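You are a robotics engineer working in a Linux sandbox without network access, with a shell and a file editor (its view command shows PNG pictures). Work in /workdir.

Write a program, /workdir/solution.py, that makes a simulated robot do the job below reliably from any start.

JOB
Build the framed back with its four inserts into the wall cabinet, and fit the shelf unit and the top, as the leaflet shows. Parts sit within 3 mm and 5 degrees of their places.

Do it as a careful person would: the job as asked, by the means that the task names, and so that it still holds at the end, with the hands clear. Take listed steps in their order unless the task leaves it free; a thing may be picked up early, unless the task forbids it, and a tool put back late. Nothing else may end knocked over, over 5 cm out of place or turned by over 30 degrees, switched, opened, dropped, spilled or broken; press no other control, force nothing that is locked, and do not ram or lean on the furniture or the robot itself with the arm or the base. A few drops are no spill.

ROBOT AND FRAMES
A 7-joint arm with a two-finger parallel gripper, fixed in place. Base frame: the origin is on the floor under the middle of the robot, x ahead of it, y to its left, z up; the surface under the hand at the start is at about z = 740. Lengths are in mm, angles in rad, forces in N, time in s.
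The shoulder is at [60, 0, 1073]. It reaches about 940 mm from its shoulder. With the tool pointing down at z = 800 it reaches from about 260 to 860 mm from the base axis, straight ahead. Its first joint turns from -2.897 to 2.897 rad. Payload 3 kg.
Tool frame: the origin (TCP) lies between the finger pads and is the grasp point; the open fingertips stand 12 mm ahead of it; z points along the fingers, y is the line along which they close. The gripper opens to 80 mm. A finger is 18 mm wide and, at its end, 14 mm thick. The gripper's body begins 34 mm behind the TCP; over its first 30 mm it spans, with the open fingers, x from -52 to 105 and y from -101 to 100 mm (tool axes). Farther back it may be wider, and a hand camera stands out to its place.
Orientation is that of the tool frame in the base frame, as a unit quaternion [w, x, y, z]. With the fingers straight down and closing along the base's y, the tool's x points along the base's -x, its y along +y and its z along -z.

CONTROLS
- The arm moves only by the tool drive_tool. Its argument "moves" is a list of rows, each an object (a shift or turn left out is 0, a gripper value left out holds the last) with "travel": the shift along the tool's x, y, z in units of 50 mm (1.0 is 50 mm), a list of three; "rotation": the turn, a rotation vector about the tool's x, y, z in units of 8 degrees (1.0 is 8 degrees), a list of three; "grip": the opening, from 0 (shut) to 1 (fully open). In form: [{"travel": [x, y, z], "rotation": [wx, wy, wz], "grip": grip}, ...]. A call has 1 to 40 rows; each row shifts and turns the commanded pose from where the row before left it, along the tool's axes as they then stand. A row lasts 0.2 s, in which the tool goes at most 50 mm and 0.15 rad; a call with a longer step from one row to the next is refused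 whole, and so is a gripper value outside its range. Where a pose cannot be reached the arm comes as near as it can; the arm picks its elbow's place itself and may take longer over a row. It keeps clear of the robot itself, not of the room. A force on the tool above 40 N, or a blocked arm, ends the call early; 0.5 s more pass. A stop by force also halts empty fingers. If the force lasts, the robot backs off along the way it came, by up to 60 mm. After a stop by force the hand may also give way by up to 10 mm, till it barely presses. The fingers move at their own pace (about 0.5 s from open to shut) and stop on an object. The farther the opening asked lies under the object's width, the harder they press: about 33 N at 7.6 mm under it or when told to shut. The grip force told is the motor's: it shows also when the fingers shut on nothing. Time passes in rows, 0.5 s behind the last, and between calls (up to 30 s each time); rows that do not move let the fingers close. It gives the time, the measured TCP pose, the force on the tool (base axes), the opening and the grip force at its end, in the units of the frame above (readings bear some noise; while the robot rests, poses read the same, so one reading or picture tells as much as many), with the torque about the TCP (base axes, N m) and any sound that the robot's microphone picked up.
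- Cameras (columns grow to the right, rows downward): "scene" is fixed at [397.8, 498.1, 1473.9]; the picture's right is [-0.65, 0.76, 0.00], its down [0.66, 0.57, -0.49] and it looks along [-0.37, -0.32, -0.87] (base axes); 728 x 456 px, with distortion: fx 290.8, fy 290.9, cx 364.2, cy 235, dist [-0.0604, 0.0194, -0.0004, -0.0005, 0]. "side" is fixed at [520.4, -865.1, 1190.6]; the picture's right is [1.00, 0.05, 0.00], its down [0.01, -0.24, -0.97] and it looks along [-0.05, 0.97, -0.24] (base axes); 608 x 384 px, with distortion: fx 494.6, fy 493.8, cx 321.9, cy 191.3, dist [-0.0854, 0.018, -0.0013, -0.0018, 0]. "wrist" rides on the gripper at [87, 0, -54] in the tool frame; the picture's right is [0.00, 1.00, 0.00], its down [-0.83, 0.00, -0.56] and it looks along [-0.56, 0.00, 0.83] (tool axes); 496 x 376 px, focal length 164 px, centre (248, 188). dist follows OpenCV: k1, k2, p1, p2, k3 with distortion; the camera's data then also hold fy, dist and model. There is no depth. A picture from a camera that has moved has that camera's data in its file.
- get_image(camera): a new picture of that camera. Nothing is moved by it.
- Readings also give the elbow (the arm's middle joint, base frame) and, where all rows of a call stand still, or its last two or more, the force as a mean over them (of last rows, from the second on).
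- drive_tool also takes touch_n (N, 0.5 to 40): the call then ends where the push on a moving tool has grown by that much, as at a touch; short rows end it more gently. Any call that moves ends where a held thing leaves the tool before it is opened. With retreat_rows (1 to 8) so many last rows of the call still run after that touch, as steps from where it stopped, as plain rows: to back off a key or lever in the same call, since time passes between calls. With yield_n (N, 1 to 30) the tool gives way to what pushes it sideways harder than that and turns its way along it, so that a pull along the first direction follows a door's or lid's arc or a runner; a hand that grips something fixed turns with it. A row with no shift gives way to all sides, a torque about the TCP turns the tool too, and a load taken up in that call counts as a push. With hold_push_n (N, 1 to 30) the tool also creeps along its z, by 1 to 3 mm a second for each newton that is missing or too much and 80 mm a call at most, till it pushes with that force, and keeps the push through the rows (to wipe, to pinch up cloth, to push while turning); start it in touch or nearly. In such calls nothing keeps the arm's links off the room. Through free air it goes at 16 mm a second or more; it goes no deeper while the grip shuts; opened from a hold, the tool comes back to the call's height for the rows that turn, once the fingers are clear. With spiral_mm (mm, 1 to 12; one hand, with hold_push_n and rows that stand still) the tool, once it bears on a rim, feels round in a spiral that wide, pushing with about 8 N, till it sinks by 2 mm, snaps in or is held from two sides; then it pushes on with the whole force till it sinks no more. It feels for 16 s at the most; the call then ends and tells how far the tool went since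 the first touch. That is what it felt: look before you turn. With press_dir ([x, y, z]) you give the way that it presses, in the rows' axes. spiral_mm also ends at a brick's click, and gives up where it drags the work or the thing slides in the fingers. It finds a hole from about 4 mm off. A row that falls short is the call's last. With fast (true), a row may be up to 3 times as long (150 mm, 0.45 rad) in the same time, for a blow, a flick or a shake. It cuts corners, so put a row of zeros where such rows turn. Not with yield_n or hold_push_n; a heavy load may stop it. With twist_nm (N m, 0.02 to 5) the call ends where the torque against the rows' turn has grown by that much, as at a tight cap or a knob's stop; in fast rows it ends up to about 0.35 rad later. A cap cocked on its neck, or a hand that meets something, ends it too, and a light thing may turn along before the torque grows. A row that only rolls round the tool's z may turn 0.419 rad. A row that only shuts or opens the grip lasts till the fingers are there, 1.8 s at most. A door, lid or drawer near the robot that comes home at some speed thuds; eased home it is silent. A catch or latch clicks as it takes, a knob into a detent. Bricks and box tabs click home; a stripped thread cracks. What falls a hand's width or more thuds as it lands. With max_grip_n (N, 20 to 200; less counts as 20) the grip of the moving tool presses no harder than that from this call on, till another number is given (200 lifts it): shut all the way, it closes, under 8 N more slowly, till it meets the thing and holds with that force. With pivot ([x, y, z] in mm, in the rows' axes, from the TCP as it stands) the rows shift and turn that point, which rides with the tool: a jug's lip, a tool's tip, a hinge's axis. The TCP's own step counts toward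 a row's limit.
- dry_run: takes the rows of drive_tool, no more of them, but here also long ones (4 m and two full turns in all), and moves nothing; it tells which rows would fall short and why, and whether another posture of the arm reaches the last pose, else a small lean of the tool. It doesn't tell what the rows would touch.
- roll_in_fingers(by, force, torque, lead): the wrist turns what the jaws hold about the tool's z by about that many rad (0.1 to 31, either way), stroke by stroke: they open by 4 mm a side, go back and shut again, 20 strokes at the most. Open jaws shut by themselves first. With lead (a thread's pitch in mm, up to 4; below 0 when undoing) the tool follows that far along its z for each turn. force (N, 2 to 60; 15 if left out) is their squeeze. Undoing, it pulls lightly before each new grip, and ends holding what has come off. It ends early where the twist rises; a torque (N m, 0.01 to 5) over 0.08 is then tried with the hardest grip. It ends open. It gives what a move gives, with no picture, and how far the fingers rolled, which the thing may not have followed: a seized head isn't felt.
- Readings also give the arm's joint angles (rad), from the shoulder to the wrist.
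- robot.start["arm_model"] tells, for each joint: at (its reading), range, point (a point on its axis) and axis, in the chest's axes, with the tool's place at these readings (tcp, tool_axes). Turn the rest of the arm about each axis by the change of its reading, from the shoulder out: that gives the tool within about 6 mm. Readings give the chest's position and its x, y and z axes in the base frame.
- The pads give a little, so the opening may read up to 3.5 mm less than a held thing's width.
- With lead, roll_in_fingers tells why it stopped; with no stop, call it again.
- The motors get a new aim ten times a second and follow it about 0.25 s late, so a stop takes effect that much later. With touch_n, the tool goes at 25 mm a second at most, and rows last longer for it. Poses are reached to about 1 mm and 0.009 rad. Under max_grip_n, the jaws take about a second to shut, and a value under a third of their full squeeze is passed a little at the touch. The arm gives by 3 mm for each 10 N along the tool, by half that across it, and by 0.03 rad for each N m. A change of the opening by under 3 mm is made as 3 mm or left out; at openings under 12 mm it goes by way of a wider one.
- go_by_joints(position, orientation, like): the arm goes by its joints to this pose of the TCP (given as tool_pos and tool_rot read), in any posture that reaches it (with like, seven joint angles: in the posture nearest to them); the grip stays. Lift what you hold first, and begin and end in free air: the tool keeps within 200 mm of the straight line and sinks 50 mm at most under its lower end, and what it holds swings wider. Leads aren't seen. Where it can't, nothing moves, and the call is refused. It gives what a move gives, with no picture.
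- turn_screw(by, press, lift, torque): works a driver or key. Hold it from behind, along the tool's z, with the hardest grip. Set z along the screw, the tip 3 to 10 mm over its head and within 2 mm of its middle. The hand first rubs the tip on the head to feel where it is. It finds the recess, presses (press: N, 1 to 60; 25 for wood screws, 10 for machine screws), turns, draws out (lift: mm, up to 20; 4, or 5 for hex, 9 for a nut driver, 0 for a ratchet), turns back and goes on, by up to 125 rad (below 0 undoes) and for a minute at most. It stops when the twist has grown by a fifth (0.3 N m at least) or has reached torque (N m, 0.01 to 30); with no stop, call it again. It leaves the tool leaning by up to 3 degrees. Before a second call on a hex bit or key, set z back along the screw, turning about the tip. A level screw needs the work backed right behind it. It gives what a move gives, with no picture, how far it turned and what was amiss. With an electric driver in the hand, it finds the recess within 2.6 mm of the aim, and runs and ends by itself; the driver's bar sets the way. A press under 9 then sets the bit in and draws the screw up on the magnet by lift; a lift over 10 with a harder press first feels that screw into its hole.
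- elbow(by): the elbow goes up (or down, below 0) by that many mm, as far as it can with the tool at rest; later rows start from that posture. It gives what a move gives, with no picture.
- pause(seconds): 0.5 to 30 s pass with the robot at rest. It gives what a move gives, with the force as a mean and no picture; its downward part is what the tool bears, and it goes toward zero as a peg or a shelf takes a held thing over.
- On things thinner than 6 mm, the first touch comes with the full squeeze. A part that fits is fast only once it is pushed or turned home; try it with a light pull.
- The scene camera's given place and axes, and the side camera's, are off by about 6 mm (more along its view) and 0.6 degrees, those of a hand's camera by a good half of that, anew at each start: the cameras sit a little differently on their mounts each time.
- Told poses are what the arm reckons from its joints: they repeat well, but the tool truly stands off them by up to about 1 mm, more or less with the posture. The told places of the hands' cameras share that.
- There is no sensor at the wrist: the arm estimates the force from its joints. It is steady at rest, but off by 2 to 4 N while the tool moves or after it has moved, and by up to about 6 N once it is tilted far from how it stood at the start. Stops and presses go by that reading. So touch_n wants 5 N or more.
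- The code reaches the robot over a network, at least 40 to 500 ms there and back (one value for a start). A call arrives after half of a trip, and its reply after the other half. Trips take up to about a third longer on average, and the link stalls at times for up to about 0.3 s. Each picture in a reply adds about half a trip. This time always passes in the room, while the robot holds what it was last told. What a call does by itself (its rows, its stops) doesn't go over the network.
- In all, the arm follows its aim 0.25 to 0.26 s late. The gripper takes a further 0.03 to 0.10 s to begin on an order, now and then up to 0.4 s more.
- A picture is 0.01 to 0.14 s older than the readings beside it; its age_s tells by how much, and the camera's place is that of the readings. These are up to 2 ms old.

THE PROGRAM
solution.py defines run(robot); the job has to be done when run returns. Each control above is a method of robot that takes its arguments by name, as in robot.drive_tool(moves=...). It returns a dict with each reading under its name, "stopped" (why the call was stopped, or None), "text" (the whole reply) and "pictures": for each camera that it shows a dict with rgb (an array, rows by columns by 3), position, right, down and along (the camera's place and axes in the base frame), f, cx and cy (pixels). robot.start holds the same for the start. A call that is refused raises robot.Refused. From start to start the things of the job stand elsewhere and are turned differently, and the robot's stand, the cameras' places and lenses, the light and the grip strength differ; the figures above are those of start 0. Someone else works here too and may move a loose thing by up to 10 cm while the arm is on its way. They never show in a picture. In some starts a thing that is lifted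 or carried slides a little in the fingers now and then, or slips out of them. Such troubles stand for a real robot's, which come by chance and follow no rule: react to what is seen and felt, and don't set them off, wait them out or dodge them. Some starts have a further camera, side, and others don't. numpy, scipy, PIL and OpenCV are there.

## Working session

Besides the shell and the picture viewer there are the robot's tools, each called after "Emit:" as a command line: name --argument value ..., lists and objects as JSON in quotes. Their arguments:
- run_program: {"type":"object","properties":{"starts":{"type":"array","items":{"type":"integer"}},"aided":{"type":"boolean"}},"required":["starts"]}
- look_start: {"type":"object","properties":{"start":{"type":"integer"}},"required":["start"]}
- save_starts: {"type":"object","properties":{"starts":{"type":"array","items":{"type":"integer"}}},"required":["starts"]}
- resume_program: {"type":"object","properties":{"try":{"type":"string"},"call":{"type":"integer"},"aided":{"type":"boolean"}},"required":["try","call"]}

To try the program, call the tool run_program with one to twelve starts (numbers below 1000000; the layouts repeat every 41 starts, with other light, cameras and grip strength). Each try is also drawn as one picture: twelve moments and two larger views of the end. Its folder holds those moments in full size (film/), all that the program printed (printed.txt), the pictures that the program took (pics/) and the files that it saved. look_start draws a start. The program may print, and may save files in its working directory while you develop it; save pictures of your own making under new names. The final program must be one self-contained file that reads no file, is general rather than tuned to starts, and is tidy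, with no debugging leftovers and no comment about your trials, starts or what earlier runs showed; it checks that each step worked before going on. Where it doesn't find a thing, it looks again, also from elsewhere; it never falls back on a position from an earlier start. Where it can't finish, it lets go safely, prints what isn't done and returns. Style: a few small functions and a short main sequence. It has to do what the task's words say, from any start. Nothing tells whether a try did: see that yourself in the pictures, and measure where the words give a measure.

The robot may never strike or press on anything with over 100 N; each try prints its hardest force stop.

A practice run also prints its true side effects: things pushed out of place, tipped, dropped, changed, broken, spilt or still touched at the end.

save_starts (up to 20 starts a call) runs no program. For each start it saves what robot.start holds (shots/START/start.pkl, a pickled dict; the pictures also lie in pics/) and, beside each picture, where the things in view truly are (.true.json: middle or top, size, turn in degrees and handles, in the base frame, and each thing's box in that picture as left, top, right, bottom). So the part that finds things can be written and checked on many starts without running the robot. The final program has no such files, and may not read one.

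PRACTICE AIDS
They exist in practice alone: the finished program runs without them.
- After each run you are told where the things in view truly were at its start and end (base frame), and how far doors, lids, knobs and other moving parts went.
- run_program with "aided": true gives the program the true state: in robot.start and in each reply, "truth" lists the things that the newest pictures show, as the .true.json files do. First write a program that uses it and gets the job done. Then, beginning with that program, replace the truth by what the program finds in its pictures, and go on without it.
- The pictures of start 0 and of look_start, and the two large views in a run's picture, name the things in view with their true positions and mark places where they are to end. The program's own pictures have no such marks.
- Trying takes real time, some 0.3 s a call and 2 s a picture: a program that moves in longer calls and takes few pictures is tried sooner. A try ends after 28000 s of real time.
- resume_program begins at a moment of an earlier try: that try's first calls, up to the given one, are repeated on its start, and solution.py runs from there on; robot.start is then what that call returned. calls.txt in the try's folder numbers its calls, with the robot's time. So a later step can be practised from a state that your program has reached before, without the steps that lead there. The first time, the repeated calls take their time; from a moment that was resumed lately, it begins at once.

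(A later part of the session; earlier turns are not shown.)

```bash
cd /workdir && ls && wc -l src/*.py && cat dev/brief.sh
```

```text
__pycache__
bak
dev
pics
runs
shots
solution.py
src
start0
tmp
  211 src/a_geometry.py
  337 src/b_vision.py
  159 src/c_arm.py
  182 src/d_survey.py
  317 src/e_planning.py
  211 src/f_handling.py
  318 src/g_placing.py
   50 src/h_main.py
 1785 total
#!/bin/sh
# one line per step
for r in "$@"; do echo "== $r"; awk '
/^STEP/ {if(l)print l; l=$2" "$3}
/^   hold/ {match($0,/[0-9.]+ \[/); l=l" c"substr($0,RSTART,RLENGTH-2)}
/^   shift/ {l=l" SHIFT "$2}
/RETRY/ {l=l" R"h}
/^   end/ {h=$NF}
/STOP/ {split($0,a,"["); split(a[3],b," "); if(b[3]+0>1.3) l=l" s"int(b[3])}
/^   slip/ {if($NF+0>=0.08) {x=$0; gsub(/ +/," ",x); l=l x}}
/^   travel/ {if($2<22) l=l" T"$2}
/^   seen/ {l=l" | "$2}
/^!|^Not done|Traceback|REFUSED/ {x=$0; gsub(/  +/," ",x); l=l" "x}
END {print l}' /workdir/runs/$r/log.txt; done
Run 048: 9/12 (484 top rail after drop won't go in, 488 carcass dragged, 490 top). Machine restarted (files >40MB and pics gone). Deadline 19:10
```

```bash
cd /workdir && ls runs/048_start488 && cat runs/048_start488/log.txt | cut -c1-220 | head -150
```

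```text
calls.pkl
calls.txt
film.png
log.txt
printed.txt
solution.py
state146.pkl
state28.pkl
state281.pkl
  #1 drive t=1.0 p=[398.8, -15.5, 1130.0] F=[-0.9, 0.9, -0.6] T=[-0.06, -0.1, -0.06] w=80.1 
  #2 go_by t=3.0 p=[388.5, -262.8, 1129.7] F=[0.5, 0.1, -2.1] T=[0.16, 0.21, 0.17] w=80.1 
  #4 picture
  #5 go_by t=6.0 p=[479.3, -18.7, 1130.5] F=[-0.3, 0.7, -1.3] T=[0.0, -0.14, -0.06] w=80.1 
  #7 picture
  #8 go_by t=9.1 p=[410.5, 231.8, 1129.6] F=[-0.1, -0.1, -0.9] T=[-0.04, -0.16, 0.03] w=80.1 
  #10 picture
    carcass 0 0.34 0.8 [382. 379. 839.] [ 0. -0.  1.]
    carcass 0 0.34 1.08 [382. 379. 839.] [-0.  0.  1.]
    carcass 0 0.29 0.62 [597. 332. 842.] [-0. -0.  1.]
    carcass 0 0.29 0.43 [598. 333. 842.] [-0.  0.  1.]
    carcass 0 0.18 0.45 [371.  19. 842.] [-0. -0.  1.]
    carcass 0 0.18 0.4 [370.  20. 843.] [-0.  0.  1.]
  #11 go_by t=14.4 p=[382.0, 379.3, 1060.4] F=[0.1, -0.6, -0.7] T=[0.13, -0.1, 0.01] w=80.1 
  #13 picture
  #14 go_by t=18.5 p=[381.8, 379.2, 1059.9] F=[0.2, 0.3, -1.6] T=[0.05, 0.06, -0.21] w=80.1 
  #16 picture
  #17 go_by t=22.6 p=[381.8, 379.1, 1059.9] F=[1.4, -0.6, -0.9] T=[-0.03, 0.23, -0.05] w=80.1 
  #19 picture
  #20 go_by t=26.7 p=[381.8, 379.1, 1060.0] F=[-0.1, -1.6, -1.2] T=[0.09, -0.01, 0.02] w=80.1 
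  #22 picture
  #23 go_by t=29.8 p=[260.6, 607.9, 1140.0] F=[-1.5, 1.6, -1.5] T=[-0.06, -0.26, -0.22] w=80.1 
  #25 picture
  #26 go_by t=33.5 p=[627.0, 297.2, 1140.4] F=[0.5, 0.2, -0.8] T=[0.02, 0.11, 0.28] w=80.1 
  #28 picture
    carcass 0 0.3 1.16 [379. 381. 843.] [-0. -0.  1.]
    carcass 0 0.3 0.76 [379. 381. 843.] [0. 0. 1.]
    leaflet 0 0.23 1.0 [715. 736. 875.] [ 0.   -0.5   0.87]
    leaflet 0 0.2 0.64 [185. 462. 869.] [-0.   -0.49  0.87]
    leaflet 0 0.18 0.63 [189. 206. 871.] [ 0.01 -0.46  0.89]
    leaflet 0 0.17 0.38 [468. 885. 872.] [ 0.01 -0.54  0.84]
    leaflet 0 0.16 0.57 [187. 721. 870.] [-0.01 -0.48  0.88]
    top 0 0.61 1.46 [597. 338. 760.] [-0.  0.  1.]
    top 0 0.61 1.1 [597. 338. 760.] [-0. -0.  1.]
    shelf unit 0 0.55 1.39 [564.  62. 788.] [0. 0. 1.]
    shelf unit 0 0.55 1.19 [564.  62. 788.] [ 0. -0.  1.]
    None 0 0.47 1.32 [385.  78. 776.] [-0. -0.  1.]
    None 0 0.47 1.32 [385.  78. 776.] [0. 0. 1.]
    None 0 0.42 1.23 [393. 702. 826.] [ 0. -0.  1.]
    None 0 0.42 0.98 [393. 702. 826.] [0. 0. 1.]
    split insert 0 0.47 1.41 [678.  78. 743.] [-0. -0.  1.]
== state 28
STEP 0 bottom rail
   travel 40 2 [0, 0]
  #29 go_by t=62.1 p=[594.6, 359.7, 1126.6] F=[0.3, -0.7, -1.3] T=[0.3, -0.16, 0.12] w=80.1 
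  #30 go_by t=64.0 p=[556.9, 416.7, 1113.1] F=[-0.7, -0.7, -0.7] T=[0.25, -0.06, 0.02] w=80.1 
  #31 go_by t=65.8 p=[513.8, 468.2, 1099.3] F=[0.2, -0.9, -1.1] T=[0.13, 0.15, 0.17] w=80.1 
  #32 go_by t=67.6 p=[465.9, 513.9, 1086.3] F=[0.6, 0.4, -1.1] T=[0.14, 0.02, 0.12] w=80.1 
  #33 go_by t=69.5 p=[413.3, 554.8, 1073.4] F=[0.4, 0.6, -1.9] T=[-0.04, -0.11, -0.12] w=80.1 
  #34 go_by t=71.3 p=[357.6, 589.6, 1059.8] F=[-1.1, -0.2, -1.1] T=[0.05, -0.27, 0.05] w=80.1 
  #36 picture
   travel 40 2 [0, 0]
  #37 go_by t=74.1 p=[358.1, 589.1, 1060.2] F=[0.5, -0.3, -0.5] T=[0.03, -0.1, 0.1] w=80.1 
  #38 go_by t=75.7 p=[358.1, 589.3, 1060.1] F=[-1.0, -0.1, -1.4] T=[0.04, -0.29, -0.16] w=80.1 
  #40 picture
   travel 40 2 [0, 0]
  #41 go_by t=78.6 p=[358.1, 588.8, 1059.8] F=[0.0, -1.0, -2.0] T=[0.17, -0.15, 0.11] w=80.1 
  #42 go_by t=80.2 p=[357.7, 589.6, 1060.2] F=[-1.0, -1.1, -0.5] T=[0.24, -0.08, -0.14] w=80.1 
  #44 picture
   watch [('carcass', 0.87), ('top', 0.8), ('middle rail', 0.9), ('top rail', 0.97)]
   slid 0 91.5 91.5
! rake bottom rail [323.1  741.78 782.08] [-0.  0. -1.] [-115.55  -32.37   -0.  ] True
  #45 drive t=112.8 p=[357.6, 589.6, 1060.1] F=[-1.1, -1.1, -0.3] T=[0.21, -0.11, -0.15] w=0.0 
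   travel 31 2 [0, 40]
  #46 go_by t=114.8 p=[323.1, 741.9, 883.0] F=[-1.3, -0.4, 0.5] T=[0.22, -0.25, -0.08] w=0.0 
  #47 drive t=117.0 p=[322.9, 742.1, 842.5] F=[-0.4, 1.0, -0.1] T=[0.0, 0.0, -0.09] w=0.0 
  #48 drive t=119.8 p=[323.1, 741.2, 784.7] F=[0.2, -1.0, 0.1] T=[0.14, 0.03, 0.07] w=0.0 
  #49 drive t=128.4 p=[242.5, 720.5, 782.4] F=[3.7, 1.2, 8.2] T=[0.23, 0.13, -0.05] w=0.0 
  #50 drive t=131.2 p=[208.5, 710.0, 772.4] F=[-1.7, 0.0, 0.5] T=[0.22, -0.1, 0.02] w=0.0 
  #51 drive t=132.8 p=[208.9, 709.7, 852.0] F=[0.0, -0.5, -0.8] T=[0.09, -0.07, 0.06] w=0.0 
   travel 30 2 [0, 0]
  #52 go_by t=134.4 p=[254.6, 684.8, 925.5] F=[0.7, 0.3, 0.2] T=[0.12, 0.05, -0.11] w=0.0 
  #53 go_by t=136.0 p=[293.7, 649.2, 994.8] F=[0.5, -0.7, -0.7] T=[0.13, 0.24, -0.2] w=0.0 
  #54 go_by t=137.5 p=[326.1, 603.4, 1059.8] F=[-0.3, 0.1, -0.8] T=[-0.06, 0.16, 0.1] w=0.0 
  #56 picture
   travel 40 2 [0, 0]
  #57 go_by t=140.4 p=[326.3, 603.1, 1060.0] F=[-0.6, -0.6, -0.7] T=[0.16, -0.02, -0.05] w=0.0 
  #58 go_by t=142.0 p=[325.8, 603.5, 1059.9] F=[0.0, -0.1, -1.0] T=[0.15, -0.01, -0.1] w=0.0 
  #60 picture
   travel 40 2 [0, 0]
  #61 go_by t=144.9 p=[326.4, 603.6, 1059.8] F=[0.2, 0.0, -0.9] T=[0.03, -0.09, -0.1] w=0.0 
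  #62 go_by t=146.5 p=[326.4, 603.9, 1059.6] F=[0.6, -0.3, -1.5] T=[0.02, 0.13, 0.15] w=0.0 
  #64 picture
   watch [('carcass', 0.86), ('top', 0.78), ('middle rail', 0.8), ('top rail', 0.98)]
   slid 53 109.3 24.6
   shift bottom rail 6.6 [-100.    0.  -22.    0.  -12.    0.] [0. 0. 0. 0. 0. 0.] [69.99  0.02 -0.61  0.1  -0.01 60.  ] 130
  #65 drive t=177.6 p=[326.3, 603.9, 1059.6] F=[0.3, 0.2, -1.5] T=[-0.04, 0.12, 0.13] w=16.9 
   travel 40 2 [0, 20]
  #66 go_by t=179.1 p=[363.8, 682.2, 945.6] F=[0.2, -0.5, -0.8] T=[0.17, 0.02, 0.19] w=16.9 
  #67 drive t=180.5 p=[363.3, 681.2, 925.3] F=[1.4, 0.2, -0.2] T=[0.05, 0.26, 0.19] w=16.9 
  #69 picture
   travel 30 2 [0, 80]
  #70 go_by t=183.7 p=[306.2, 705.4, 927.1] F=[-0.3, -0.9, -0.6] T=[0.15, -0.11, -0.04] w=16.9 
  #71 go_by t=185.4 p=[248.8, 721.7, 932.4] F=[0.6, -1.8, -0.4] T=[0.39, 0.12, 0.04] w=16.9 
  #72 drive t=189.2 p=[248.4, 722.7, 852.3] F=[-0.5, -1.9, -1.0] T=[0.27, 0.05, 0.02] w=16.9 
  #74 picture
   slid 0 36.7 36.7
   watch [('bottom rail', 0.97), ('middle rail', 0.84)]
   far fit 0.97 [-0.14 -0.12  0.02 -0.02  0.04  0.04]
  #75 drive t=193.3 p=[248.9, 722.3, 801.4] F=[0.1, -1.8, -1.7] T=[0.2, 0.09, 0.07] w=16.9 
  #77 picture
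   near fit 0.93 [-0.15  0.11  0.08 -0.03  0.01  0.03]
  #78 drive t=197.1 p=[249.1, 721.9, 762.1] F=[0.3, -0.6, -1.2] T=[0.16, 0.17, -0.08] w=16.9 
  #79 drive t=198.1 p=[249.1, 721.9, 761.8] F=[0.3, -0.7, -1.1] T=[0.19, 0.18, -0.07] w=12.1 
   gripped 12.1 [ 0.22  0.09  0.8  -0.2  -0.07  0.27]
  #80 drive t=201.3 p=[249.0, 721.8, 892.4] F=[0.1, -0.7, -0.4] T=[0.14, 0.01, -0.14] w=12.1 
  #81 drive t=210.7 p=[252.3, 632.1, 761.8] F=[0.3, 0.0, -1.8] T=[-0.02, -0.06, -0.13] w=12.1 
  #82 drive t=211.7 p=[252.3, 632.2, 761.4] F=[-0.6, 0.1, 0.5] T=[0.07, -0.17, -0.11] w=16.9 
  #83 drive t=213.3 p=[254.9, 640.8, 806.2] F=[0.2, -1.3, -1.6] T=[0.25, 0.0, -0.21] w=16.9 
  #84 drive t=214.3 p=[254.9, 640.3, 855.6] F=[-0.2, -0.4, -0.4] T=[0.02, 0.24, -0.16] w=16.9 
   hold bottom rail 7.3 [-75.   0. -25.   0.   0.   0.] [0. 0. 0. 0. 0. 0.]
  #85 drive t=215.9 p=[254.9, 640.6, 855.9] F=[0.1, -0.7, 0.2] T=[0.01, 0.28, -0.25] w=16.9 
   travel 27 2 [0, 80]
  #86 go_by t=218.1 p=[251.8, 659.0, 866.2] F=[1.7, 0.4, -0.3] T=[0.12, 0.0, -0.04] w=16.9 
  #87 go_by t=220.0 p=[246.7, 676.9, 878.2] F=[-0.7, -0.7, -1.5] T=[0.21, -0.07, -0.09] w=16.9 
  #88 go_by t=221.8 p=[241.0, 694.9, 891.2] F=[0.1, -0.7, 0.0] T=[0.12, 0.17, -0.07] w=16.9 
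  #89 go_by t=223.6 p=[232.1, 712.1, 904.6] F=[-0.8, -0.7, -1.5] T=[0.19, -0.12, 0.03] w=16.9 
  #90 go_by t=225.5 p=[222.0, 730.1, 919.6] F=[0.3, -0.2, -1.2] T=[0.19, -0.05, -0.18] w=16.9 
  #91 go_by t=227.3 p=[210.0, 746.6, 935.7] F=[1.0, -0.6, -0.8] T=[0.3, 0.16, 0.05] w=16.9 
  #92 drive t=231.1 p=[210.0, 746.3, 855.5] F=[-1.2, -0.3, -0.5] T=[-0.05, 0.02, 0.06] w=16.9 
  #94 picture
   travel 28 2 [80, 0]
  #95 drive t=234.3 p=[210.5, 746.8, 936.3] F=[0.3, -0.5, -0.7] T=[-0.02, 0.06, 0.18] w=16.9 
  #96 go_by t=236.2 p=[221.4, 734.0, 921.6] F=[-1.2, -0.2, -0.8] T=[0.02, 0.05, -0.04] w=16.9 
  #97 go_by t=238.1 p=[231.8, 721.4, 908.5] F=[-0.9, -0.6, 0.1] T=[0.04, 0.03, 0.09] w=16.9 
  #98 go_by t=239.9 p=[240.2, 707.0, 894.1] F=[-0.7, 0.3, -0.6] T=[0.05, -0.01, -0.02] w=16.9 
  #99 go_by t=241.8 p=[247.1, 691.4, 881.6] F=[0.1, -0.1, -0.2] T=[-0.05, 0.06, 0.04] w=16.9 
  #100 go_by t=243.7 p=[253.3, 674.3, 867.9] F=[0.4, 0.8, -2.0] T=[0.14, 0.21, 0.02] w=16.9 
  #101 go_by t=245.4 p=[258.7, 656.3, 856.0] F=[0.9, -0.2, -0.7] T=[0.15, 0.07, 0.02] w=16.9 
  #103 picture
   slid 0 16.0 16.0
   watch [('carcass', 0.72), ('middle rail', 0.55), ('top rail', 0.77), ('bottom rail', 0.96)]
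   far fit 0.91 [-0.17  0.06 -0.    0.05 -0.05  0.03]
  #104 drive t=249.7 p=[258.3, 655.6, 805.8] F=[0.0, 0.0, -0.6] T=[0.09, 0.01, 0.23] w=16.9 
  #106 picture
   near fit 0.95 [ 0.53  0.14 -0.14  0.05  0.06  0.  ]
  #107 drive t=253.4 p=[258.7, 655.9, 765.7] F=[-1.0, -0.6, 0.2] T=[0.07, -0.18, 0.05] w=16.9 
  #108 drive t=254.4 p=[258.8, 655.7, 765.6] F=[-0.7, -0.8, -0.1] T=[0.2, -0.17, 0.03] w=11.7 
   gripped 11.7 [-0.11  0.13 -0.12 -0.06  0.13  0.2 ]
  #109 drive t=256.2 p=[258.0, 655.5, 795.8] F=[-0.7, -0.5, -1.4] T=[-0.09, 0.06, -0.08] w=11.7 
  #110 drive t=257.2 p=[258.5, 655.1, 855.6] F=[-0.7, -0.7, -1.2] T=[0.08, 0.24, -0.24] w=11.7 
   travel 40 2 [140, 0]
  #111 drive t=259.9 p=[257.7, 654.6, 995.1] F=[-0.6, -0.2, -2.6] T=[-0.02, -0.03, -0.01] w=11.7 
  #112 go_by t=261.7 p=[282.1, 613.4, 1008.8] F=[-0.7, 0.1, -1.5] T=[0.08, 0.07, -0.07] w=11.7 
  #113 go_by t=263.4 p=[301.7, 567.9, 1017.7] F=[0.3, 1.5, -2.8] T=[-0.16, 0.26, -0.1] w=11.7 
  #114 go_by t=265.1 p=[316.6, 521.0, 1023.9] F=[-1.6, 0.2, -1.5] T=[0.26, 0.05, 0.04] w=11.7 
  #115 go_by t=266.9 p=[325.8, 472.4, 1026.0] F=[-0.6, 0.2, -0.5] T=[-0.02, -0.06, -0.11] w=11.7 
  #117 picture
  #118 drive t=268.9 p=[326.0, 472.8, 1006.0] F=[0.4, 0.6, -1.7] T=[-0.02, 0.06, 0.07] w=11.7 
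  #120 picture
```

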